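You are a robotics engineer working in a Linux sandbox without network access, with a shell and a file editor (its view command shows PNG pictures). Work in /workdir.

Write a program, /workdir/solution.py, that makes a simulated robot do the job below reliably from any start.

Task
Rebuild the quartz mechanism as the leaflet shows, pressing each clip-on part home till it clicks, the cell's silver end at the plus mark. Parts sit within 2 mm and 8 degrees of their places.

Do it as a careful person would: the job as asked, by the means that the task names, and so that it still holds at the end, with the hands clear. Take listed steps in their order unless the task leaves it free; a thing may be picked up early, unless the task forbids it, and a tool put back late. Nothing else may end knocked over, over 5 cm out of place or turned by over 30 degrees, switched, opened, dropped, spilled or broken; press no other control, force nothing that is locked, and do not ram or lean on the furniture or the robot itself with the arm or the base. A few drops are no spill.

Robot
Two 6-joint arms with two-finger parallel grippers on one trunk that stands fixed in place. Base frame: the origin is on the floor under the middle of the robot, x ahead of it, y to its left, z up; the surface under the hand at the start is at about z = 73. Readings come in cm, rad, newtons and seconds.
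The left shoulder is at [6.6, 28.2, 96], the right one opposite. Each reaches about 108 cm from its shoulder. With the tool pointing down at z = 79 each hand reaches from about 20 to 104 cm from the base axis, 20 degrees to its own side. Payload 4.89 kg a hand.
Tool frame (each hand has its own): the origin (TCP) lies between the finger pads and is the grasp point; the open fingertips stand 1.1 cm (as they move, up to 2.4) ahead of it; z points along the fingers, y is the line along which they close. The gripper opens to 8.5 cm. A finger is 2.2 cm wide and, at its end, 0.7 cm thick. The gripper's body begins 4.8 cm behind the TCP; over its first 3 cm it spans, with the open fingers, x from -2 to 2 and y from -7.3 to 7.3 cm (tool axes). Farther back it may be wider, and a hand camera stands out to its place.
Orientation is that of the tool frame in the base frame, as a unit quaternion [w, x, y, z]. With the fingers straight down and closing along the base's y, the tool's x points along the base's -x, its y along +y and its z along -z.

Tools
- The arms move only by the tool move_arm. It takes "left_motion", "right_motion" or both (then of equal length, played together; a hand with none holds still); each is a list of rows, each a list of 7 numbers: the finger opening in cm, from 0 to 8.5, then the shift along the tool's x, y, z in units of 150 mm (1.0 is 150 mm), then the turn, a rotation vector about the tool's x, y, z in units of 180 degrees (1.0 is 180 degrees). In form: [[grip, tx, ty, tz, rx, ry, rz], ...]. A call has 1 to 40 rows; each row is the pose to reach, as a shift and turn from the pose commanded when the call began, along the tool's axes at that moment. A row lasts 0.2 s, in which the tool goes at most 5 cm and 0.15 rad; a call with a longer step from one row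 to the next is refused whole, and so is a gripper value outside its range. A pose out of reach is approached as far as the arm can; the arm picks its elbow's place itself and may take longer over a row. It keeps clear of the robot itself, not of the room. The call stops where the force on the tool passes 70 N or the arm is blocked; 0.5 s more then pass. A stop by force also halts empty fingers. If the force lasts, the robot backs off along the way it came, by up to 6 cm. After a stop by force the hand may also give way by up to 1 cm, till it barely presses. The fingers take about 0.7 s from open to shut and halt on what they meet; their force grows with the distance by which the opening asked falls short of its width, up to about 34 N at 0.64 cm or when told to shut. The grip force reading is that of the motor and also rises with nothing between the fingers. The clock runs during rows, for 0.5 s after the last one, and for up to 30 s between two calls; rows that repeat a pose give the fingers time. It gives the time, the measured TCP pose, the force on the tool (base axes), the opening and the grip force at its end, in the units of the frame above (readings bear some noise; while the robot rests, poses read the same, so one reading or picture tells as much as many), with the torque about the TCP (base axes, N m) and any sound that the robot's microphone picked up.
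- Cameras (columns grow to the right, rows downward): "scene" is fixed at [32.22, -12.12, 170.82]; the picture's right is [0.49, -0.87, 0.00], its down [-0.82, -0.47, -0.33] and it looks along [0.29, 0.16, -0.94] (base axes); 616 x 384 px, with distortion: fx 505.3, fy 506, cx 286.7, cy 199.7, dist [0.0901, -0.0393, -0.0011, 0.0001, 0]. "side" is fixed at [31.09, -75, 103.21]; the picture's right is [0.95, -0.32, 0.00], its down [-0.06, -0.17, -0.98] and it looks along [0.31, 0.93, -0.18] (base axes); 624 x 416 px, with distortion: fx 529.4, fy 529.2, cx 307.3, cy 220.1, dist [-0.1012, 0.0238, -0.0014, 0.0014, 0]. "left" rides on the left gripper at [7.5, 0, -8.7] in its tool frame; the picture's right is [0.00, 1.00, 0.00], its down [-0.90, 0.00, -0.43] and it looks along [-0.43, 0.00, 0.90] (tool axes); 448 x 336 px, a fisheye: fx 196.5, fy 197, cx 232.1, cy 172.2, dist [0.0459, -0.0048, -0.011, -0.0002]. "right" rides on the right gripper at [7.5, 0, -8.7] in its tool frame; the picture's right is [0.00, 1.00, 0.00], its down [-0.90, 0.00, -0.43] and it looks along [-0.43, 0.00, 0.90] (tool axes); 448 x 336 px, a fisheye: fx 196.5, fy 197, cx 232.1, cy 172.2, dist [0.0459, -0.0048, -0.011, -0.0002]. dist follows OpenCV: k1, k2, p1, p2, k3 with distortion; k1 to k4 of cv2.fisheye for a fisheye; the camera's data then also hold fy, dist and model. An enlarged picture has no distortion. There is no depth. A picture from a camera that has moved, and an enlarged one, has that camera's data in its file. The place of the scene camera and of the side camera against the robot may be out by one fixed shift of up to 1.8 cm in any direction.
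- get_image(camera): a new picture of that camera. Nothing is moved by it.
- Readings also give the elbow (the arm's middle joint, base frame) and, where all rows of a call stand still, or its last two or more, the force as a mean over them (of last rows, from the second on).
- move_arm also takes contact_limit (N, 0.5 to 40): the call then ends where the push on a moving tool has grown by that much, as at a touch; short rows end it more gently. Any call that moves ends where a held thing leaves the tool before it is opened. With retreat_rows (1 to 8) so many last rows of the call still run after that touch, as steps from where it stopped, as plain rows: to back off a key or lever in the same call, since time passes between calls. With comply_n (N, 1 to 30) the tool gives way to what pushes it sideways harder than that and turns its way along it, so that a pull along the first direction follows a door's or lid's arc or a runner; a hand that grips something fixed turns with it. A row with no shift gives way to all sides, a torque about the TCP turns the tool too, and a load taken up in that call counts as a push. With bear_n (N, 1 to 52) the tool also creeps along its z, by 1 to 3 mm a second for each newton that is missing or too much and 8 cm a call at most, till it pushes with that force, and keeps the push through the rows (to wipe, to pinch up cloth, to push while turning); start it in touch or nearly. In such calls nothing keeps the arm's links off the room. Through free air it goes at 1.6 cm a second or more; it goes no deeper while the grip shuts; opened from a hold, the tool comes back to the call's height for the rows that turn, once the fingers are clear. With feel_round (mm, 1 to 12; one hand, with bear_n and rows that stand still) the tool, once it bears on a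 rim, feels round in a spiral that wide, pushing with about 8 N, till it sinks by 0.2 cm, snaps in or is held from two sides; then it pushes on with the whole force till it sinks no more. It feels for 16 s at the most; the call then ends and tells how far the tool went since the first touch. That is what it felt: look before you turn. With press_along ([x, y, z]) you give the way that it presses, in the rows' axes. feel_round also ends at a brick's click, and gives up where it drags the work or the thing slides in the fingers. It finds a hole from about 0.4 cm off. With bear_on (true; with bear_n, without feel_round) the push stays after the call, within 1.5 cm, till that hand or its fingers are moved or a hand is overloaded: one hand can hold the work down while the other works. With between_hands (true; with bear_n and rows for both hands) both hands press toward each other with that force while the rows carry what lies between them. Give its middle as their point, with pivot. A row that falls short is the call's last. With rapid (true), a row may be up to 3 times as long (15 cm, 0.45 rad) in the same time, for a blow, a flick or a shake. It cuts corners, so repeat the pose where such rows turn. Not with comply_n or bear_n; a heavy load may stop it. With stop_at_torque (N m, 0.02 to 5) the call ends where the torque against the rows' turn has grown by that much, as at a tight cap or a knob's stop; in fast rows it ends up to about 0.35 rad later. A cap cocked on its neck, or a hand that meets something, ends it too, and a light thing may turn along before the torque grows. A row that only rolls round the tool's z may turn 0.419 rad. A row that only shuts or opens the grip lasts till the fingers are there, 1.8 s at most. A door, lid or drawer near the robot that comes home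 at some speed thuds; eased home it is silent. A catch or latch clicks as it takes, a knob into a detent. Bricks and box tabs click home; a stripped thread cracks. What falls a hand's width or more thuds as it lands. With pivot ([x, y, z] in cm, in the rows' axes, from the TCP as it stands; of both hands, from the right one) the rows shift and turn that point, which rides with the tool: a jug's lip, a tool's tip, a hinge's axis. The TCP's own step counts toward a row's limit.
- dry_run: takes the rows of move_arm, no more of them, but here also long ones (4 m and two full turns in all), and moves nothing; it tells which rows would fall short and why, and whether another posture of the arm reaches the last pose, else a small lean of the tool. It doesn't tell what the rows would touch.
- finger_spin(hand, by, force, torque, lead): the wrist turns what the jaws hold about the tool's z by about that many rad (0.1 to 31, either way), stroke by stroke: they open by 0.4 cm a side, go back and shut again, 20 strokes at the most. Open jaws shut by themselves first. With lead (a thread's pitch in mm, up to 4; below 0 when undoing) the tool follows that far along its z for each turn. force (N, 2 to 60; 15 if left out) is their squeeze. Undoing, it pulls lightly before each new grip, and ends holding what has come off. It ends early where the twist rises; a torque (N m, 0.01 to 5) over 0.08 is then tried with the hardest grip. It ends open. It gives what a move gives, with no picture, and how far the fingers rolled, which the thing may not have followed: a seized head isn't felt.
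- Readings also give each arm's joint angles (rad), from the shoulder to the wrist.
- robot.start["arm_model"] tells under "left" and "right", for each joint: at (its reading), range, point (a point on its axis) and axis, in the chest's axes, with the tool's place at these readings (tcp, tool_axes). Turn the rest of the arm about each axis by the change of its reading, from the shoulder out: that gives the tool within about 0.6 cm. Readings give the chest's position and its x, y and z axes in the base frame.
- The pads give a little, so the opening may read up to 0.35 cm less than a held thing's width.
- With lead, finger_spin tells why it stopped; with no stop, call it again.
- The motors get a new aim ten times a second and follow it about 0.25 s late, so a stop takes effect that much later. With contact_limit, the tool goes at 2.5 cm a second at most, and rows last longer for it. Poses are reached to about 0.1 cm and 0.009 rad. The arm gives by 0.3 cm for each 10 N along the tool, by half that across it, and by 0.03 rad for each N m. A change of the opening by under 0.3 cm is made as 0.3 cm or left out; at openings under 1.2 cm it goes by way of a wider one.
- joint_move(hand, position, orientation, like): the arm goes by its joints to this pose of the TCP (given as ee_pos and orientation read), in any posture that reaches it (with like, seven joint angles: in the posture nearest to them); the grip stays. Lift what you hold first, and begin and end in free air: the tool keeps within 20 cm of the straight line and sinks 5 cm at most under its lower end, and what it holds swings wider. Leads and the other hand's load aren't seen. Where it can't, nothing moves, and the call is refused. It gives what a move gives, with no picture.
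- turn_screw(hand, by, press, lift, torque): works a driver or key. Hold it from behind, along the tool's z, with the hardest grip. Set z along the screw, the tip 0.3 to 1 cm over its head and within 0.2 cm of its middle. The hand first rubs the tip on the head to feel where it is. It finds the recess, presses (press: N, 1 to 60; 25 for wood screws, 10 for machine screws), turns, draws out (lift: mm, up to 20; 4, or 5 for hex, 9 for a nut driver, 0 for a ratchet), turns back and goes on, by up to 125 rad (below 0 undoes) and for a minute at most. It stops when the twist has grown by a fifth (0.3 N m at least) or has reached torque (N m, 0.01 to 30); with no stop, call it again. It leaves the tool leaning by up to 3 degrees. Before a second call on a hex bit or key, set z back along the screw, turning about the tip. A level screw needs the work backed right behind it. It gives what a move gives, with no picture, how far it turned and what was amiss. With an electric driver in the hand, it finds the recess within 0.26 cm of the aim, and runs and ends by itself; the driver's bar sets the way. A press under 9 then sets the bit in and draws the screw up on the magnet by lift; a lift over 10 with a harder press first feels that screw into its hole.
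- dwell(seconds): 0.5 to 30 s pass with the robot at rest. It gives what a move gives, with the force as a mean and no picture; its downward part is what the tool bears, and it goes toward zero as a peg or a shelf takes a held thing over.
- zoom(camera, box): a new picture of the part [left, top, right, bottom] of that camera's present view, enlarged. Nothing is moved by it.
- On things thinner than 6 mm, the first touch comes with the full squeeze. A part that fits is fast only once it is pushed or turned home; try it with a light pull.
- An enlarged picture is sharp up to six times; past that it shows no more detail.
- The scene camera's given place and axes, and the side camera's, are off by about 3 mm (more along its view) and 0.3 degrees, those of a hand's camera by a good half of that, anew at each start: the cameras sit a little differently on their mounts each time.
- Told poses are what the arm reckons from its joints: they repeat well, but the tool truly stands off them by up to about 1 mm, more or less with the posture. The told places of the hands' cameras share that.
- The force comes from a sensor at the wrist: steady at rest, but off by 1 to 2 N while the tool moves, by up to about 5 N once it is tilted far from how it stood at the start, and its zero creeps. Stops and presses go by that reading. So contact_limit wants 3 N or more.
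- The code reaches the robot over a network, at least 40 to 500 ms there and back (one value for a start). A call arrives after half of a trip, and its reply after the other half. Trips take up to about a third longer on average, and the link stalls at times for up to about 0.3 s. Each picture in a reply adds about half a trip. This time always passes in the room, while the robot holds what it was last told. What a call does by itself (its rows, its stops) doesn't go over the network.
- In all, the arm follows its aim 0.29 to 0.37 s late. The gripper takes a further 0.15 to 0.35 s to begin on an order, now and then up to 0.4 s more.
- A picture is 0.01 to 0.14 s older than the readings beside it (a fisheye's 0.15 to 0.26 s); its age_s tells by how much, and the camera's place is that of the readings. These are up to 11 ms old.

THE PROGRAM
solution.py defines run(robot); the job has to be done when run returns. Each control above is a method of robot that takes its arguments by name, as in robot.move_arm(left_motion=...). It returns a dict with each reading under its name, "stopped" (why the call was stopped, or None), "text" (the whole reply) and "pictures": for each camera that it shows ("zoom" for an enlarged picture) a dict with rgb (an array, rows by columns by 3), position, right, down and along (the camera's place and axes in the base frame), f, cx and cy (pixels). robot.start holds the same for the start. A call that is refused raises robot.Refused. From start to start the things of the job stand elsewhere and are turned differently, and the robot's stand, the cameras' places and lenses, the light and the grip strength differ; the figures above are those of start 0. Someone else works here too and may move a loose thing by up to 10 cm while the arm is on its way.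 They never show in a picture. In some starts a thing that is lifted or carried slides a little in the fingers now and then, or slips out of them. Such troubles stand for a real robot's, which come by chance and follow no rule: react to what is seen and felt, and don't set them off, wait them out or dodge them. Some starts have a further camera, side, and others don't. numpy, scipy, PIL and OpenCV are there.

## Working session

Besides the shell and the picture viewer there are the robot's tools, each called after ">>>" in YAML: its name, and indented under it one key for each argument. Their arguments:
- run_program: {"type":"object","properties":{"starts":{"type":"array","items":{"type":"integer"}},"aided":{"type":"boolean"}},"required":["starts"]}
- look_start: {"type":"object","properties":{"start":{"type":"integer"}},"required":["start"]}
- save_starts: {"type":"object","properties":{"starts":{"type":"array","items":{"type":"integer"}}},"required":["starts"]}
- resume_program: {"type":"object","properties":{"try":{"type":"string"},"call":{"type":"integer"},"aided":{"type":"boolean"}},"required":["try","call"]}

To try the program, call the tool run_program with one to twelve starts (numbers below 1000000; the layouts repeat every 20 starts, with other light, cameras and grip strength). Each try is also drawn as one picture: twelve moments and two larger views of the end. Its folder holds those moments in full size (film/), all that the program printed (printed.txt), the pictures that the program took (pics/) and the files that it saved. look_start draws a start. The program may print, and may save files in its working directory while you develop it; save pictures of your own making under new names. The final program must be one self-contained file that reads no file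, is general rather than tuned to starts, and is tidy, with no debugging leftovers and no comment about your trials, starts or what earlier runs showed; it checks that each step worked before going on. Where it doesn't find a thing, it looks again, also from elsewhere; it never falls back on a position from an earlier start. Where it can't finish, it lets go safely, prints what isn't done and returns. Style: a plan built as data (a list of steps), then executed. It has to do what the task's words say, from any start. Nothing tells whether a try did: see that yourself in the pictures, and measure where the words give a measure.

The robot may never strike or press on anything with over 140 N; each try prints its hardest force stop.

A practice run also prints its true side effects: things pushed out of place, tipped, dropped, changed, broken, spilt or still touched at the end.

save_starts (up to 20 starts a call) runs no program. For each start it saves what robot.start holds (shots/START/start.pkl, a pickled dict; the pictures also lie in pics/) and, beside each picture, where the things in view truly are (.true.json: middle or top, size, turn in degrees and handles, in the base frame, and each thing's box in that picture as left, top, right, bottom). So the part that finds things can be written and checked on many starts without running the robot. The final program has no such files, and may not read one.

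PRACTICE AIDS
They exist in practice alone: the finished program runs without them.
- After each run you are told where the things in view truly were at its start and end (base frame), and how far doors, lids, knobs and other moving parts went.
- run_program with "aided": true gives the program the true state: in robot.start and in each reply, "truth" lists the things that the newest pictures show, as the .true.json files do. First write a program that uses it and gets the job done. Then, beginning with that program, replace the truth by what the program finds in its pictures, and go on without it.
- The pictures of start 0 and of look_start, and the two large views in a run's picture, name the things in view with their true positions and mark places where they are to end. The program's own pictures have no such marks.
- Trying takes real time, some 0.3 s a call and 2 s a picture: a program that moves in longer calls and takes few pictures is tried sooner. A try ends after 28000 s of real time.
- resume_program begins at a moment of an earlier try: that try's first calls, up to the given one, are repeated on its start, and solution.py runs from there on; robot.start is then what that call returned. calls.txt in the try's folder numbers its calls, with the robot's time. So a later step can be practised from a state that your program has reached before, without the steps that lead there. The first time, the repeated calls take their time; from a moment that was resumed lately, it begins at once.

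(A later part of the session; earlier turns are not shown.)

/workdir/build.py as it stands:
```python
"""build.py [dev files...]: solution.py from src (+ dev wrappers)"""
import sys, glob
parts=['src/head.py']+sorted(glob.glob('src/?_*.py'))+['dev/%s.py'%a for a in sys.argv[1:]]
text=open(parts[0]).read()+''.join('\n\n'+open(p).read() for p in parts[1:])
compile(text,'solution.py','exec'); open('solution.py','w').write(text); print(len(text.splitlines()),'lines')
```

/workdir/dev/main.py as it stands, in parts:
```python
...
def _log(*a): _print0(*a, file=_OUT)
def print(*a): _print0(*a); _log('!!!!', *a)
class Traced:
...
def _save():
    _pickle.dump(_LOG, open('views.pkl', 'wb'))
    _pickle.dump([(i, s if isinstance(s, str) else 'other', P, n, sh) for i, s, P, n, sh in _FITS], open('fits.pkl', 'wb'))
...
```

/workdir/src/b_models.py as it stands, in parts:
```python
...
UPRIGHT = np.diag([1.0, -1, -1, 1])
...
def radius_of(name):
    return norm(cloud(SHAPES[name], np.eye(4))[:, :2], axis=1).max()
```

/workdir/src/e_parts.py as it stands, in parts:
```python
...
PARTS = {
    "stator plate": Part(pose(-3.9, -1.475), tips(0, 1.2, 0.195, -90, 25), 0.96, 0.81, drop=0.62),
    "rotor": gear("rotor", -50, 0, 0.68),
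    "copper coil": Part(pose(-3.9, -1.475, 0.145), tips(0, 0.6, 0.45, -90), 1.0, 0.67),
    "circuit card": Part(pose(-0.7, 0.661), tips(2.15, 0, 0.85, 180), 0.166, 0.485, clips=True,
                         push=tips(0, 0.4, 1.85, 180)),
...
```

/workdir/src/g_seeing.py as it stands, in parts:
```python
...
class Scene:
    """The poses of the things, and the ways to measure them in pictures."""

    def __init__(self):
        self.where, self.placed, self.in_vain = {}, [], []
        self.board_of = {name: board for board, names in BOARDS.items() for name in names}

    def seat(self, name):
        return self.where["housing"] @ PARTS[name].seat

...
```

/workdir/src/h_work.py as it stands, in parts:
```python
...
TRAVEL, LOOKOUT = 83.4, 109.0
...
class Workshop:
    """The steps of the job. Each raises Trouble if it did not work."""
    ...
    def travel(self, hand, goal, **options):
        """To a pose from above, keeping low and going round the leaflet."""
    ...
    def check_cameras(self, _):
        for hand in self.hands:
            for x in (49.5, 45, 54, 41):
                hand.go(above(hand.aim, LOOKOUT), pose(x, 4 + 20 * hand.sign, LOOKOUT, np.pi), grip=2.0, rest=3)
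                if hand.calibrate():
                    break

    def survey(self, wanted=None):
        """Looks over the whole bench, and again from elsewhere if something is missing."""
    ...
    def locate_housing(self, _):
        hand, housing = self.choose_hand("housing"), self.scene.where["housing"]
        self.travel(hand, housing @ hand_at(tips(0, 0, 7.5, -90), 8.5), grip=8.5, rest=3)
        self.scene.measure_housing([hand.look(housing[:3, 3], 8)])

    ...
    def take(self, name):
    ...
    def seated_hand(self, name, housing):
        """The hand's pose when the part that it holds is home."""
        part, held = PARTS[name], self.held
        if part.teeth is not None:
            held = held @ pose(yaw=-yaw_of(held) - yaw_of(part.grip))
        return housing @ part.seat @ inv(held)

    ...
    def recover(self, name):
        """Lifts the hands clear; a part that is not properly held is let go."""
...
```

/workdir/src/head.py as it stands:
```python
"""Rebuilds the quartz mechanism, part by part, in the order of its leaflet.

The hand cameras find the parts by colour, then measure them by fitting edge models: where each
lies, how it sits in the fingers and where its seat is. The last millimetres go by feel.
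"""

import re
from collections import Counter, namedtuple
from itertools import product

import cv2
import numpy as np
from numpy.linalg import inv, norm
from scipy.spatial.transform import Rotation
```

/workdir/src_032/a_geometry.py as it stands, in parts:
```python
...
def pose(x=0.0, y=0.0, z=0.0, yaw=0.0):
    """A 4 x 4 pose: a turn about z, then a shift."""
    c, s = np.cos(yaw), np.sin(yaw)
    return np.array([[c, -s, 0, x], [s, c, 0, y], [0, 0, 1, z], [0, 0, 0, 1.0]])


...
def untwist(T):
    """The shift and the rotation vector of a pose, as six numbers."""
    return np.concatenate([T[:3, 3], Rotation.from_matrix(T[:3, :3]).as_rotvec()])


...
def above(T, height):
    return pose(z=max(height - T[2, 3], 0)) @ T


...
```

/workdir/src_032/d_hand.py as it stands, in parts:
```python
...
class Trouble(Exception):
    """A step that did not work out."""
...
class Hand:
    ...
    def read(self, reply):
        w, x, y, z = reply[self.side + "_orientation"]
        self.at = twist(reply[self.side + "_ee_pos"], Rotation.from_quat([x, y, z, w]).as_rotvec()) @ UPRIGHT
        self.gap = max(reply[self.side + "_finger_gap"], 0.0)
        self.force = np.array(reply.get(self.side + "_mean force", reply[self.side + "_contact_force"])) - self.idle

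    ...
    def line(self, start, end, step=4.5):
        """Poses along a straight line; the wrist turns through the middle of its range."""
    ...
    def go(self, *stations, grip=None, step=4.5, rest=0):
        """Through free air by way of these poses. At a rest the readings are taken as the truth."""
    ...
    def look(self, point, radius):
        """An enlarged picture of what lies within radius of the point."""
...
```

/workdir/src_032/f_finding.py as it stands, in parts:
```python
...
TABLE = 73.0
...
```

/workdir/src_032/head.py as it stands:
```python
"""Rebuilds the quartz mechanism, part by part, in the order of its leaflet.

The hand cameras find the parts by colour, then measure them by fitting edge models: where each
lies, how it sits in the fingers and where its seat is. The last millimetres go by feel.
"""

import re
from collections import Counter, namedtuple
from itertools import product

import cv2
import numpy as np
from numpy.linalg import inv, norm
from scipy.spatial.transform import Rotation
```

>>> run_program:
  starts: [1]
  aided: true

```text
start 1: the program ran to its end; ended at 436 s after 271 calls; force stops 0; side effects: none; picture: runs/036_start1/film.png
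truly, at the start (base frame, cm): stator plate middle [59.0, -20.3, 75.0], turned -83.0 degrees; copper coil middle [51.4, -11.0, 75.5], turned -83.0 degrees; rotor middle [34.6, -2.2, 73.9], turned 129.0 degrees; white gear middle [38.4, 17.0, 73.8], turned 54.0 degrees; yellow gear middle [58.3, 18.9, 73.7], turned 177.0 degrees; blue gear middle [52.4, 28.8, 75.5], turned -90.0 degrees; red gear middle [52.4, 17.8, 75.4], turned -90.0 degrees; green gear middle [46.8, 23.3, 75.4], turned -90.0 degrees; circuit card middle [51.8, -16.2, 74.9], turned -83.0 degrees; bridge plate middle [57.6, -12.7, 75.0], turned -83.0 degrees; gold contact middle [52.7, -21.8, 74.9], turned -83.0 degrees; silver contact middle [53.2, -26.0, 74.9], turned -83.0 degrees; smoky cover middle [42.3, 37.5, 74.1], turned 173.0 degrees; setting wheel middle [36.7, -26.9, 73.6], turned -72.0 degrees; hanger plate middle [59.3, -25.4, 75.0], turned -83.0 degrees; red cell middle [35.7, -10.0, 73.7], turned -31.0 degrees
truly, at the end (base frame, cm): stator plate middle [41.3, -3.1, 73.1], turned -118.0 degrees; copper coil middle [51.4, -11.0, 75.5], turned -83.0 degrees; rotor middle [34.6, -2.2, 73.9], turned 129.0 degrees; white gear middle [38.4, 17.0, 73.8], turned 54.0 degrees; yellow gear middle [58.3, 18.9, 73.7], turned 177.0 degrees; blue gear middle [52.4, 28.8, 75.5], turned -90.0 degrees; red gear middle [52.4, 17.8, 75.4], turned -90.0 degrees; green gear middle [46.8, 23.3, 75.4], turned -90.0 degrees; circuit card middle [51.8, -16.2, 74.9], turned -83.0 degrees; bridge plate middle [57.6, -12.7, 75.0], turned -83.0 degrees; gold contact middle [52.7, -21.8, 74.9], turned -83.0 degrees; silver contact middle [53.2, -26.0, 74.9], turned -83.0 degrees; smoky cover middle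 [42.3, 37.5, 74.1], turned 173.0 degrees; setting wheel middle [36.7, -26.9, 73.6], turned -72.0 degrees; hanger plate middle [41.8, 5.1, 73.1], turned -83.0 degrees; red cell middle [35.7, -10.0, 73.7], turned -31.0 degrees
stator pitch 0 push 8 partial 0 touch at -0.01 F 8.1 11.9 gap 0.0 0.0 ([42.0, -3.7, 73.1], -84.0, 0)
stator pitch 0 push 18 partial 0 touch at -0.06 F 17.8 19.8 gap 0.0 0.0 ([41.9, -3.6, 73.1], -84.0, 0)
stator pitch 0 push 3 partial 1 touch at -0.02 F 2.8 4.4 gap 0.87 0.87 ([41.9, -3.6, 73.1], -84.0, 0)
stator pitch 0 push 10 partial 1 touch at -0.02 F 10.4 12.6 gap 0.81 0.81 ([41.9, -3.6, 73.1], -84.0, 0)
stator pitch -25 push 4 partial 0 touch at -0.02 F 6.1 6.9 gap 0.96 0.96 ([41.9, -3.6, 75.9], -84.0, 0)
stator pitch -25 push 12 partial 0 touch at -0.04 F 14.8 15.0 gap 0.96 0.96 ([41.4, -3.1, 75.6], -117.0, 0)
stator pitch -45 push 4 partial 0 touch at -0.03 F 6.0 6.8 gap 0.99 0.99 ([41.4, -3.1, 75.9], -116.0, 0)
stator pitch -45 push 12 partial 0 touch at 0.0 F 15.8 16.9 gap 0.99 0.99 ([41.4, -3.1, 75.6], -117.0, 1)
stator pitch -45 push 4 partial 1 touch at -0.03 F 6.8 7.3 gap 0.99 0.99 ([41.3, -3.1, 75.9], -118.0, 0)
stator pitch -60 push 4 partial 0 touch at 0.55 F 3.7 1.2 gap 0.0 0.0 ([41.3, -3.1, 73.1], -118.0, 0)
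hanger pitch 0 push 8 partial 0 touch at -0.02 F 7.1 11.8 gap 0.0 0.03 ([42.3, 5.9, 73.1], -82.0, 0)
hanger pitch 0 push 18 partial 0 touch at -0.06 F 16.6 21.8 gap 0.0 0.0 ([42.2, 5.8, 73.1], -81.0, 0)
hanger pitch 0 push 3 partial 1 touch at -0.03 F 2.6 6.0 gap 2.91 2.91 ([42.2, 5.8, 73.1], -81.0, 0)
hanger pitch 0 push 10 partial 1 touch at -0.03 F 9.3 13.1 gap 2.73 2.97 ([42.2, 5.8, 73.1], -81.0, 0)
hanger pitch -25 push 4 partial 0 touch at -0.03 F 5.0 5.9 gap 2.97 2.97 ([42.2, 5.7, 75.9], -81.0, 0)
hanger pitch -25 push 12 partial 0 touch at -0.03 F 13.8 14.6 gap 2.97 2.97 ([42.0, 5.8, 75.6], -81.0, 0)
hanger pitch -45 push 4 partial 0 touch at -0.01 F 3.7 7.1 gap 3.0 3.0 ([41.9, 5.8, 75.9], -81.0, 0)
hanger pitch -45 push 12 partial 0 touch at -0.02 F 14.6 15.9 gap 3.0 3.0 ([41.9, 5.8, 75.5], -81.0, 0)
hanger pitch -45 push 4 partial 1 touch at -0.02 F 4.1 6.5 gap 3.0 2.88 ([41.8, 5.8, 73.1], -81.0, 0)
hanger pitch -60 push 4 partial 0 touch at 0.15 F 2.4 5.0 gap 0.0 0.0 ([41.8, 5.1, 73.1], -83.0, 0)
```

```bash
cd /workdir
cat > dev/e4.py <<'E'
import random as _random
def drop_on_way(h,goal,share,width):
    rows=h.line(h.aim,goal,2.0); k=max(int(share*len(rows))-2,0); rows=rows[:k+5]; rows+=rows[-1:]*2
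    steps=[untwist(UPRIGHT@inv(h.aim)@T@UPRIGHT) for T in rows]
    rep=h.robot.move_arm(**{h.side+'_motion':[[float(v) for v in (0 if i<k else min(width+.6,8.5),*s[:3]/15,*s[3:]/np.pi)] for i,s in enumerate(steps)]})
    h.read(rep); h.aim=h.at if rep['stopped'] else rows[-1]; h.grip=min(width+.6,8.5)
def run(robot):
    robot=Traced(robot); shop=Workshop(robot); shop.check_cameras(None); shop.survey(); shop.locate_housing(None)
    sc=shop.scene; rnd=_random.Random(int(robot.start['pictures']['left']['f']*1000)); names=list(PARTS); rnd.shuffle(names)
    names.sort(key=lambda n:(n=='smoky cover')-(n=='white gear'))
    _pickle.dump(dict(sc.where),open('where0.pkl','wb'))
    for name in names:
        try:
            shop.held=None; shop.take(name); h=shop.hand
            goal=above(shop.seated_hand(name,sc.where['housing']),TRAVEL); goal=pose(rnd.uniform(-7,1),rnd.uniform(-3,3))@goal
            h.go(above(h.aim,TRAVEL)); drop_on_way(h,goal,rnd.uniform(.15,1.0),PARTS[name].width); shop.held=None
            lost=h.at[:3,3].copy(); h.go(above(h.aim,TABLE+22),grip=8.5,rest=2); h.look((*lost[:2],TABLE),16)
            t=next((t for t in robot.truth if t['name']==name),None)
            if t is None: print('UNSEEN',name); continue
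            c=np.array(t['centre'])+[rnd.uniform(-.4,.4),rnd.uniform(-.4,.4),0]; ns=[]
            for turn in (-50,0,50):
                shop.travel(h,pose(*c[:2],max(c[2]+8.5,TABLE+9.5),np.radians(180+turn)),grip=8.5,rest=3); ns.append(h.look(c,radius_of(name)+2).n)
            t=next((t for t in robot.truth if t['name']==name),t)
            _log('SAMPLE',dict(t,lost=[float(v) for v in lost.round(1)],views=ns))
            sc.where[name]=pose(*t['centre'][:2],max(t['centre'][2]-.5,TABLE),np.radians(t['yaw']))
        except (Trouble,robot.Refused,KeyError) as e:
            _log('ERR',name,repr(e))
            try: shop.recover(name)
            except Trouble: pass
    Scene.read_plan=lambda s,p:[]
    _log('SURVEY',robot.n); shop.survey(); _save()
_sight0=Workshop.sight
def _sight(self,name):
    keep=Workshop.survey
    def no(self,w=None): raise Trouble('no second survey')
    Workshop.survey=no
    try: return _sight0(self,name)
    finally: Workshop.survey=keep
Workshop.sight=_sight
E
python3 build.py main e4
```

```text
1633 lines
```

>>> run_program:
  starts: [0,1,2,4,6,7,8,10,14,16]
  aided: true

```text
start 0: the program ran to its end; ended at 703 s after 347 calls; force stops 0; side effects: none; picture: runs/037_start0/film.png
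truly, at the start (base frame, cm): stator plate middle [68.3, -16.7, 75.0], turned -89.0 degrees; copper coil middle [61.8, -6.7, 75.5], turned -89.0 degrees; rotor middle [56.8, 2.9, 73.9], turned -164.0 degrees; white gear middle [57.9, -0.3, 73.8], turned 29.0 degrees; yellow gear middle [67.0, 23.9, 73.7], turned 88.0 degrees; blue gear middle [55.5, 31.6, 75.5], turned -72.0 degrees; red gear middle [58.9, 21.1, 75.4], turned -72.0 degrees; green gear middle [51.9, 24.6, 75.4], turned -72.0 degrees; circuit card middle [61.6, -11.9, 74.9], turned -89.0 degrees; bridge plate middle [67.7, -9.0, 75.0], turned -89.0 degrees; gold contact middle [61.9, -17.5, 74.9], turned -89.0 degrees; silver contact middle [62.0, -21.8, 74.9], turned -89.0 degrees; smoky cover middle [50.6, 6.2, 74.1], turned -99.0 degrees; setting wheel middle [81.7, -17.5, 73.6], turned 29.0 degrees; hanger plate middle [68.1, -21.8, 75.0], turned -89.0 degrees; red cell middle [42.0, 6.0, 73.7], turned -36.0 degrees
truly, at the end (base frame, cm): stator plate middle [57.5, 5.3, 73.1], turned 11.0 degrees; copper coil middle [63.2, 1.7, 74.3], turned -109.0 degrees; rotor middle [50.5, 4.4, 73.3], turned 33.0 degrees; white gear middle [62.5, 3.8, 75.1], turned -18.0 degrees; yellow gear middle [61.6, 17.2, 73.7], turned 109.0 degrees; blue gear middle [55.6, 28.3, 74.6], turned -57.0 degrees; red gear middle [58.8, 17.2, 74.0], turned -76.0 degrees; green gear middle [57.0, 16.0, 73.5], turned -61.0 degrees; circuit card middle [60.3, 4.3, 76.1], turned -104.0 degrees; bridge plate middle [61.9, -2.2, 73.9], turned -103.0 degrees; gold contact middle [65.3, -11.4, 74.1], turned 91.0 degrees; silver contact middle [64.5, -7.4, 74.1], turned -87.0 degrees; smoky cover middle [52.1, 7.9, 74.1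], turned -82.0 degrees; setting wheel middle [74.7, -7.7, 73.6], turned 79.0 degrees; hanger plate middle [67.4, -16.9, 75.0], turned -90.0 degrees; red cell middle [57.6, 6.6, 73.9], turned 84.0 degrees

start 1: the program ran to its end; ended at 537 s after 333 calls; force stops 0; side effects: none; picture: runs/037_start1/film.png
truly, at the start (base frame, cm): stator plate middle [59.0, -20.3, 75.0], turned -83.0 degrees; copper coil middle [51.4, -11.0, 75.5], turned -83.0 degrees; rotor middle [34.6, -2.2, 73.9], turned 129.0 degrees; white gear middle [38.4, 17.0, 73.8], turned 54.0 degrees; yellow gear middle [58.3, 18.9, 73.7], turned 177.0 degrees; blue gear middle [52.4, 28.8, 75.5], turned -90.0 degrees; red gear middle [52.4, 17.8, 75.4], turned -90.0 degrees; green gear middle [46.8, 23.3, 75.4], turned -90.0 degrees; circuit card middle [51.8, -16.2, 74.9], turned -83.0 degrees; bridge plate middle [57.6, -12.7, 75.0], turned -83.0 degrees; gold contact middle [52.7, -21.8, 74.9], turned -83.0 degrees; silver contact middle [53.2, -26.0, 74.9], turned -83.0 degrees; smoky cover middle [42.3, 37.5, 74.1], turned 173.0 degrees; setting wheel middle [36.7, -26.9, 73.6], turned -72.0 degrees; hanger plate middle [59.3, -25.4, 75.0], turned -83.0 degrees; red cell middle [35.7, -10.0, 73.7], turned -31.0 degrees
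truly, at the end (base frame, cm): stator plate middle [50.3, -0.1, 75.2], turned -42.0 degrees; copper coil middle [52.2, -7.2, 73.6], turned -92.0 degrees; rotor middle [36.5, -5.9, 73.3], turned 14.0 degrees; white gear middle [42.9, 12.3, 73.8], turned 50.0 degrees; yellow gear middle [61.1, 14.5, 73.7], turned 177.0 degrees; blue gear middle [51.1, 15.2, 74.6], turned -73.0 degrees; red gear middle [38.6, 5.7, 73.5], turned -176.0 degrees; green gear middle [52.1, 14.0, 73.5], turned -99.0 degrees; circuit card middle [51.7, -16.3, 75.2], turned -85.0 degrees; bridge plate middle [52.0, -4.6, 73.8], turned -141.0 degrees; gold contact middle [52.8, -20.1, 74.1], turned -83.0 degrees; silver contact middle [55.1, -12.2, 74.1], turned -83.0 degrees; smoky cover middle [43.7, 22.9, 75.0], turned -122.0 degrees; setting wheel middle [38.3, -23.3, 73.6], turned -84.0 degrees; hanger plate middle [58.4, -20.3, 75.0], turned -85.0 degrees; red cell middle [43.9, -2.2, 73.7], turned -64.0 degrees

start 2: the program ran to its end; ended at 543 s after 330 calls; force stops 0; side effects: none; picture: runs/037_start2/film.png
truly, at the start (base frame, cm): stator plate middle [53.0, -21.4, 75.0], turned -89.0 degrees; copper coil middle [46.4, -11.4, 75.5], turned -89.0 degrees; rotor middle [44.8, -3.9, 73.9], turned -10.0 degrees; white gear middle [37.0, 10.5, 73.8], turned -54.0 degrees; yellow gear middle [60.9, 26.9, 73.7], turned -63.0 degrees; blue gear middle [46.6, 29.5, 75.5], turned -91.0 degrees; red gear middle [46.5, 18.5, 75.4], turned -91.0 degrees; green gear middle [41.0, 24.0, 75.4], turned -91.0 degrees; circuit card middle [46.2, -16.6, 74.9], turned -89.0 degrees; bridge plate middle [52.4, -13.7, 75.0], turned -89.0 degrees; gold contact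 middle [46.6, -22.2, 74.9], turned -89.0 degrees; silver contact middle [46.7, -26.5, 74.9], turned -89.0 degrees; smoky cover middle [34.7, -1.8, 74.1], turned -90.0 degrees; setting wheel middle [59.9, -8.2, 73.6], turned 77.0 degrees; hanger plate middle [52.8, -26.5, 75.0], turned -89.0 degrees; red cell middle [33.8, -20.8, 73.7], turned -44.0 degrees
truly, at the end (base frame, cm): stator plate middle [44.1, -1.1, 73.1], turned 143.0 degrees; copper coil middle [45.7, -2.9, 73.6], turned 142.0 degrees; rotor middle [45.8, 1.7, 73.3], turned 105.0 degrees; white gear middle [45.9, 6.3, 73.8], turned -29.0 degrees; yellow gear middle [51.6, 13.5, 73.7], turned -51.0 degrees; blue gear middle [36.8, 6.1, 73.6], turned 95.0 degrees; red gear middle [46.3, 16.7, 74.5], turned -82.0 degrees; green gear middle [47.7, 11.3, 73.5], turned -89.0 degrees; circuit card middle [46.2, -16.6, 74.9], turned -89.0 degrees; bridge plate middle [49.5, -6.7, 73.9], turned -119.0 degrees; gold contact middle [47.6, -19.9, 74.1], turned -85.0 degrees; silver contact middle [49.6, -12.6, 74.1], turned -103.0 degrees; smoky cover middle [41.3, 0.4, 74.2], turned -89.0 degrees; setting wheel middle [63.6, -4.9, 73.6], turned -167.0 degrees; hanger plate middle [53.1, -21.2, 75.0], turned -93.0 degrees; red cell middle [55.8, -7.1, 73.7], turned 133.0 degrees

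start 4: the program ran to its end; ended at 557 s after 344 calls; force stops 0; side effects: q cell on the floor; picture: runs/037_start4/film.png
truly, at the start (base frame, cm): stator plate middle [57.1, -16.6, 75.0], turned -83.0 degrees; copper coil middle [49.5, -7.3, 75.5], turned -83.0 degrees; rotor middle [61.9, 9.6, 73.9], turned 100.0 degrees; white gear middle [64.4, 20.3, 73.8], turned 177.0 degrees; yellow gear middle [31.7, 10.0, 73.7], turned -169.0 degrees; blue gear middle [55.8, 39.4, 75.5], turned -81.0 degrees; red gear middle [57.6, 28.5, 75.4], turned -81.0 degrees; green gear middle [51.2, 33.1, 75.4], turned -81.0 degrees; circuit card middle [49.9, -12.5, 74.9], turned -83.0 degrees; bridge plate middle [55.7, -8.9, 75.0], turned -83.0 degrees; gold contact middle [50.8, -18.1, 74.9], turned -83.0 degrees; silver contact middle [51.3, -22.3, 74.9], turned -83.0 degrees; smoky cover middle [39.2, 20.9, 74.1], turned -54.0 degrees; setting wheel middle [38.9, -0.4, 73.6], turned 146.0 degrees; hanger plate middle [57.4, -21.6, 75.0], turned -83.0 degrees; red cell middle [34.7, -16.6, 73.7], turned 45.0 degrees
truly, at the end (base frame, cm): stator plate middle [47.3, 4.8, 73.4], turned -93.0 degrees; copper coil middle [59.5, -3.7, 73.6], turned 64.0 degrees; rotor middle [52.3, 11.6, 75.4], turned 148.0 degrees; white gear middle [56.9, 12.6, 75.7], turned 162.0 degrees; yellow gear middle [40.5, 10.5, 73.7], turned -130.0 degrees; blue gear middle [54.5, 34.6, 74.6], turned -81.0 degrees; red gear middle [55.3, 23.5, 73.5], turned -68.0 degrees; green gear middle [53.5, 20.2, 73.5], turned 13.0 degrees; circuit card middle [50.4, 6.3, 76.4], turned -105.0 degrees; bridge plate middle [52.7, -2.1, 73.4], turned -121.0 degrees; gold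 contact middle [51.3, -15.5, 74.4], turned -65.0 degrees; silver contact middle [53.8, -11.0, 74.1], turned 97.0 degrees; smoky cover middle [40.6, 18.6, 74.1], turned -62.0 degrees; setting wheel middle [43.6, 1.6, 73.7], turned -22.0 degrees; hanger plate middle [56.7, -14.5, 74.6], turned -81.0 degrees; red cell middle [20.8, -24.3, 0.7], turned 78.0 degrees

start 6: the program ran to its end; ended at 533 s after 341 calls; force stops 0; side effects: none; picture: runs/037_start6/film.png
truly, at the start (base frame, cm): stator plate middle [65.2, -17.7, 75.0], turned -87.0 degrees; copper coil middle [58.2, -8.0, 75.5], turned -87.0 degrees; rotor middle [73.6, 0.9, 73.9], turned 68.0 degrees; white gear middle [59.3, 40.5, 73.8], turned 121.0 degrees; yellow gear middle [70.5, 18.5, 73.7], turned -74.0 degrees; blue gear middle [71.2, 38.0, 75.5], turned -91.0 degrees; red gear middle [71.1, 27.0, 75.4], turned -91.0 degrees; green gear middle [65.6, 32.6, 75.4], turned -91.0 degrees; circuit card middle [58.3, -13.2, 74.9], turned -87.0 degrees; bridge plate middle [64.3, -10.0, 75.0], turned -87.0 degrees; gold contact middle [58.8, -18.8, 74.9], turned -87.0 degrees; silver contact middle [59.1, -23.0, 74.9], turned -87.0 degrees; smoky cover middle [52.0, 20.7, 74.1], turned 157.0 degrees; setting wheel middle [75.0, -17.0, 73.6], turned -88.0 degrees; hanger plate middle [65.2, -22.8, 75.0], turned -87.0 degrees; red cell middle [46.6, -5.8, 73.7], turned 124.0 degrees
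truly, at the end (base frame, cm): stator plate middle [57.3, 3.8, 74.1], turned -128.0 degrees; copper coil middle [60.1, -0.3, 74.1], turned -34.0 degrees; rotor middle [62.8, 8.6, 75.4], turned 95.0 degrees; white gear middle [62.0, 19.8, 73.6], turned 157.0 degrees; yellow gear middle [67.5, 20.1, 73.7], turned -37.0 degrees; blue gear middle [69.9, 35.0, 74.6], turned -100.0 degrees; red gear middle [71.1, 27.0, 75.4], turned -93.0 degrees; green gear middle [64.9, 19.2, 73.5], turned -126.0 degrees; circuit card middle [61.1, 4.5, 75.2], turned -47.0 degrees; bridge plate middle [62.4, -1.3, 73.9], turned -114.0 degrees; gold contact middle [59.0, -16.6, 74.1], turned -86.0 degrees; silver contact middle [59.6, -10.9, 74.1], turned 91.0 degrees; smoky cover middle [56.6, 16.1, 74.3], turned -151.0 degrees; setting wheel middle [71.7, -12.8, 73.6], turned -103.0 degrees; hanger plate middle [65.1, -15.7, 74.6], turned -88.0 degrees; red cell middle [57.9, -3.9, 73.7], turned -30.0 degrees

start 7: the program ran to its end; ended at 528 s after 332 calls; force stops 0; side effects: none; picture: runs/037_start7/film.png
truly, at the start (base frame, cm): stator plate middle [73.3, -19.3, 75.0], turned -102.0 degrees; copper coil middle [69.2, -8.1, 75.5], turned -102.0 degrees; rotor middle [65.9, 0.1, 73.9], turned -76.0 degrees; white gear middle [72.7, 34.1, 73.8], turned 29.0 degrees; yellow gear middle [83.3, 13.5, 73.7], turned 100.0 degrees; blue gear middle [72.4, 28.8, 75.5], turned -90.0 degrees; red gear middle [72.4, 17.8, 75.4], turned -90.0 degrees; green gear middle [66.8, 23.3, 75.4], turned -90.0 degrees; circuit card middle [67.8, -13.1, 74.9], turned -102.0 degrees; bridge plate middle [74.5, -11.7, 75.0], turned -102.0 degrees; gold contact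 middle [66.9, -18.6, 74.9], turned -102.0 degrees; silver contact middle [65.9, -22.8, 74.9], turned -102.0 degrees; smoky cover middle [60.4, 7.1, 74.1], turned 17.0 degrees; setting wheel middle [55.0, -27.7, 73.6], turned -27.0 degrees; hanger plate middle [71.9, -24.2, 75.0], turned -102.0 degrees; red cell middle [70.2, -30.4, 73.7], turned -46.0 degrees
truly, at the end (base frame, cm): stator plate middle [65.8, 1.1, 73.1], turned -123.0 degrees; copper coil middle [74.0, -6.2, 73.6], turned -107.0 degrees; rotor middle [64.2, 1.9, 73.4], turned 143.0 degrees; white gear middle [73.3, 11.9, 73.8], turned -10.0 degrees; yellow gear middle [82.7, 13.1, 73.7], turned 103.0 degrees; blue gear middle [69.7, 14.1, 74.2], turned -162.0 degrees; red gear middle [71.5, 16.2, 74.9], turned -78.0 degrees; green gear middle [70.0, 12.8, 73.5], turned -113.0 degrees; circuit card middle [70.2, -5.7, 73.8], turned -169.0 degrees; bridge plate middle [69.8, -3.6, 74.8], turned -137.0 degrees; gold contact middle [67.4, -16.9, 74.1], turned -102.0 degrees; silver contact middle [70.7, 2.3, 74.6], turned -28.0 degrees; smoky cover middle [65.5, 9.1, 75.3], turned -64.0 degrees; setting wheel middle [56.3, -20.3, 73.7], turned -131.0 degrees; hanger plate middle [77.6, -14.1, 74.1], turned -113.0 degrees; red cell middle [76.2, -5.0, 74.1], turned -62.0 degrees

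start 8: the program ran to its end; ended at 607 s after 336 calls; force stops 0; side effects: none; picture: runs/037_start8/film.png
truly, at the start (base frame, cm): stator plate middle [67.3, -17.0, 75.0], turned -85.0 degrees; copper coil middle [59.9, -7.5, 75.5], turned -85.0 degrees; rotor middle [54.4, 1.4, 73.9], turned 51.0 degrees; white gear middle [50.9, 33.9, 73.8], turned 176.0 degrees; yellow gear middle [43.5, 4.3, 73.7], turned -105.0 degrees; blue gear middle [68.3, 30.9, 75.5], turned -102.0 degrees; red gear middle [66.0, 20.1, 75.4], turned -102.0 degrees; green gear middle [61.7, 26.7, 75.4], turned -102.0 degrees; circuit card middle [60.2, -12.7, 74.9], turned -85.0 degrees; bridge plate middle [66.1, -9.4, 75.0], turned -85.0 degrees; gold contact middle [61.0, -18.3, 74.9], turned -85.0 degrees; silver contact middle [61.4, -22.6, 74.9], turned -85.0 degrees; smoky cover middle [45.3, -21.5, 74.1], turned 66.0 degrees; setting wheel middle [74.7, -3.9, 73.6], turned 23.0 degrees; hanger plate middle [67.4, -22.1, 75.0], turned -85.0 degrees; red cell middle [55.0, -16.9, 74.7], turned 76.0 degrees
truly, at the end (base frame, cm): stator plate middle [55.4, 5.5, 73.1], turned -94.0 degrees; copper coil middle [60.0, -7.8, 75.5], turned -81.0 degrees; rotor middle [56.1, 9.2, 73.9], turned 58.0 degrees; white gear middle [59.6, 16.6, 73.8], turned 127.0 degrees; yellow gear middle [49.9, 7.5, 73.7], turned -59.0 degrees; blue gear middle [66.6, 30.7, 74.6], turned -101.0 degrees; red gear middle [65.0, 18.4, 74.5], turned -99.0 degrees; circuit card middle [61.1, 4.5, 75.3], turned -26.0 degrees; bridge plate middle [57.9, -5.1, 74.1], turned 148.0 degrees; gold contact middle [61.7, -15.7, 74.1], turned 38.0 degrees; silver contact middle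 [63.9, -9.0, 74.1], turned -89.0 degrees; smoky cover middle [52.2, -9.9, 75.0], turned 9.0 degrees; setting wheel middle [71.3, 0.9, 73.7], turned 104.0 degrees; hanger plate middle [66.6, -14.2, 74.1], turned -85.0 degrees; red cell middle [66.1, -2.6, 73.7], turned 47.0 degrees; dust blower middle [57.1, -59.0, 77.4], turned -90.0 degrees

start 10: the program ran to its end; ended at 522 s after 343 calls; force stops 0; side effects: none; picture: runs/037_start10/film.png
truly, at the start (base frame, cm): stator plate middle [76.6, -26.4, 75.0], turned -87.0 degrees; copper coil middle [69.6, -16.7, 75.5], turned -87.0 degrees; rotor middle [78.7, -9.0, 73.9], turned -161.0 degrees; white gear middle [68.9, -10.9, 73.8], turned -148.0 degrees; yellow gear middle [77.2, 13.7, 73.7], turned -130.0 degrees; blue gear middle [58.3, 25.0, 75.5], turned -61.0 degrees; red gear middle [63.6, 15.4, 75.4], turned -61.0 degrees; green gear middle [56.1, 17.5, 75.4], turned -61.0 degrees; circuit card middle [69.7, -21.9, 74.9], turned -87.0 degrees; bridge plate middle [75.7, -18.8, 75.0], turned -87.0 degrees; gold contact middle [70.2, -27.5, 74.9], turned -87.0 degrees; silver contact middle [70.4, -31.8, 74.9], turned -87.0 degrees; smoky cover middle [51.9, -19.1, 74.1], turned -84.0 degrees; setting wheel middle [59.9, -10.5, 73.6], turned -144.0 degrees; hanger plate middle [76.5, -31.5, 75.0], turned -87.0 degrees; red cell middle [55.2, -30.6, 73.7], turned 131.0 degrees
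truly, at the end (base frame, cm): stator plate middle [66.4, -6.2, 75.2], turned -123.0 degrees; copper coil middle [65.1, -10.3, 73.8], turned -48.0 degrees; rotor middle [68.5, -1.1, 75.1], turned -103.0 degrees; white gear middle [69.2, -4.8, 75.1], turned 12.0 degrees; yellow gear middle [66.9, 7.6, 73.6], turned 100.0 degrees; blue gear middle [58.8, 21.0, 74.6], turned -64.0 degrees; red gear middle [64.1, 9.4, 73.5], turned -57.0 degrees; green gear middle [61.3, 7.7, 73.5], turned -130.0 degrees; circuit card middle [65.9, -2.8, 75.6], turned -74.0 degrees; bridge plate middle [71.8, -11.5, 73.9], turned -106.0 degrees; gold contact middle [67.8, -23.8, 74.1], turned -170.0 degrees; silver contact middle [71.8, -18.0, 74.1], turned -73.0 degrees; smoky cover middle [50.9, -17.9, 74.1], turned -99.0 degrees; setting wheel middle [49.8, -1.1, 73.6], turned -153.0 degrees; hanger plate middle [74.6, -24.1, 74.5], turned -84.0 degrees; red cell middle [68.9, -11.1, 74.0], turned -105.0 degrees

start 14: the program ran to its end; ended at 542 s after 314 calls; force stops 0; side effects: none; picture: runs/037_start14/film.png
truly, at the start (base frame, cm): stator plate middle [61.3, -13.2, 75.0], turned -91.0 degrees; copper coil middle [55.1, -2.9, 75.5], turned -91.0 degrees; rotor middle [66.3, 34.2, 73.9], turned 71.0 degrees; white gear middle [45.8, 35.8, 73.8], turned 18.0 degrees; yellow gear middle [69.7, 24.2, 73.7], turned 25.0 degrees; blue gear middle [58.7, 39.5, 75.5], turned -95.0 degrees; red gear middle [57.7, 28.6, 75.4], turned -95.0 degrees; green gear middle [52.7, 34.6, 75.4], turned -95.0 degrees; circuit card middle [54.8, -8.1, 74.9], turned -91.0 degrees; bridge plate middle [61.0, -5.5, 75.0], turned -91.0 degrees; gold contact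 middle [54.9, -13.8, 74.9], turned -91.0 degrees; silver contact middle [54.8, -18.0, 74.9], turned -91.0 degrees; smoky cover middle [41.4, 7.9, 74.1], turned 142.0 degrees; setting wheel middle [50.4, 7.2, 73.6], turned -151.0 degrees; hanger plate middle [60.9, -18.3, 75.0], turned -91.0 degrees; red cell middle [40.7, -7.3, 73.7], turned -11.0 degrees
truly, at the end (base frame, cm): stator plate middle [50.3, 11.1, 73.1], turned -97.0 degrees; copper coil middle [59.4, 0.9, 73.6], turned -113.0 degrees; rotor middle [57.7, 24.2, 73.9], turned 126.0 degrees; white gear middle [56.6, 23.0, 73.8], turned -33.0 degrees; yellow gear middle [69.6, 17.5, 73.7], turned 25.0 degrees; blue gear middle [55.0, 22.8, 73.7], turned -60.0 degrees; red gear middle [56.8, 26.1, 74.5], turned -94.0 degrees; green gear middle [55.9, 24.3, 73.5], turned -78.0 degrees; circuit card middle [60.6, 2.5, 73.1], turned 166.0 degrees; bridge plate middle [56.6, 5.4, 73.8], turned -143.0 degrees; gold contact middle [55.2, -12.0, 74.1], turned -91.0 degrees; silver contact middle [58.2, -2.2, 74.1], turned -88.0 degrees; smoky cover middle [47.1, 12.6, 74.8], turned -143.0 degrees; setting wheel middle [45.5, 2.3, 73.6], turned 83.0 degrees; hanger plate middle [60.4, -10.5, 74.1], turned -89.0 degrees; red cell middle [49.0, 9.7, 73.8], turned -112.0 degrees

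start 16: the program ran to its end; ended at 565 s after 349 calls; force stops 0; side effects: none; picture: runs/037_start16/film.png
truly, at the start (base frame, cm): stator plate middle [76.8, -18.3, 75.0], turned -95.0 degrees; copper coil middle [71.4, -7.6, 75.5], turned -95.0 degrees; rotor middle [59.4, 31.2, 73.9], turned -110.0 degrees; white gear middle [60.0, 8.0, 73.8], turned 77.0 degrees; yellow gear middle [53.0, 21.0, 73.7], turned -143.0 degrees; blue gear middle [81.9, 28.6, 75.5], turned -76.0 degrees; red gear middle [84.6, 17.9, 75.4], turned -76.0 degrees; green gear middle [77.9, 21.8, 75.4], turned -76.0 degrees; circuit card middle [70.7, -12.8, 74.9], turned -95.0 degrees; bridge plate middle [77.1, -10.6, 75.0], turned -95.0 degrees; gold contact middle [70.4, -18.4, 74.9], turned -95.0 degrees; silver contact middle [70.0, -22.6, 74.9], turned -95.0 degrees; smoky cover middle [63.2, 20.7, 74.1], turned 74.0 degrees; setting wheel middle [88.3, -22.9, 73.6], turned 113.0 degrees; hanger plate middle [76.0, -23.3, 75.0], turned -95.0 degrees; red cell middle [57.4, -5.0, 73.7], turned 176.0 degrees
truly, at the end (base frame, cm): stator plate middle [67.8, 1.4, 73.4], turned -53.0 degrees; copper coil middle [73.6, -5.0, 74.4], turned -114.0 degrees; rotor middle [59.9, 15.9, 75.5], turned -110.0 degrees; white gear middle [67.4, 5.9, 73.8], turned 42.0 degrees; yellow gear middle [61.4, 11.3, 73.7], turned -105.0 degrees; blue gear middle [80.2, 25.7, 74.6], turned -57.0 degrees; red gear middle [80.7, 14.4, 74.5], turned -69.0 degrees; green gear middle [76.3, 12.7, 73.5], turned -77.0 degrees; circuit card middle [71.2, -1.0, 76.5], turned -107.0 degrees; bridge plate middle [76.3, -4.6, 74.8], turned -92.0 degrees; gold contact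 middle [70.7, -16.3, 74.1], turned -94.0 degrees; silver contact middle [72.8, -12.0, 74.1], turned -91.0 degrees; smoky cover middle [64.1, 18.5, 74.1], turned 53.0 degrees; setting wheel middle [81.7, -11.5, 73.6], turned 97.0 degrees; hanger plate middle [75.6, -18.4, 75.0], turned -95.0 degrees; red cell middle [70.8, -3.8, 75.2], turned 60.0 degrees
```

```bash
cd /workdir && ls && wc -l src/*.py
```

```text
base.py
brief.py
build.py
crop.py
dev
housing.pkl
housing2.pkl
lib.py
m1.py
m10.py
m11.py
m12.py
m13.py
m14.py
m15.py
m16.py
m17.py
m18.py
m19.py
m2.py
m20.py
m21.py
m22.py
m23.py
m24.py
m25.py
m3.py
m30.py
m31.py
m32.py
m33.py
m34.py
m35.py
m36.py
m37.py
m4.py
m5.py
m6.py
m7.py
m8.py
m9.py
meas.py
off.py
pics
runs
shots
show.py
sm.py
solution.py
src
src_032
start0
t1.py
t2.py
t3.py
tri.py
util.py
v
  197 src/a_geometry.py
  167 src/b_models.py
  136 src/c_fitting.py
  157 src/d_hand.py
   58 src/e_parts.py
  159 src/f_finding.py
  210 src/g_seeing.py
  330 src/h_work.py
   14 src/head.py
   43 src/i_plan.py
 1471 total
```

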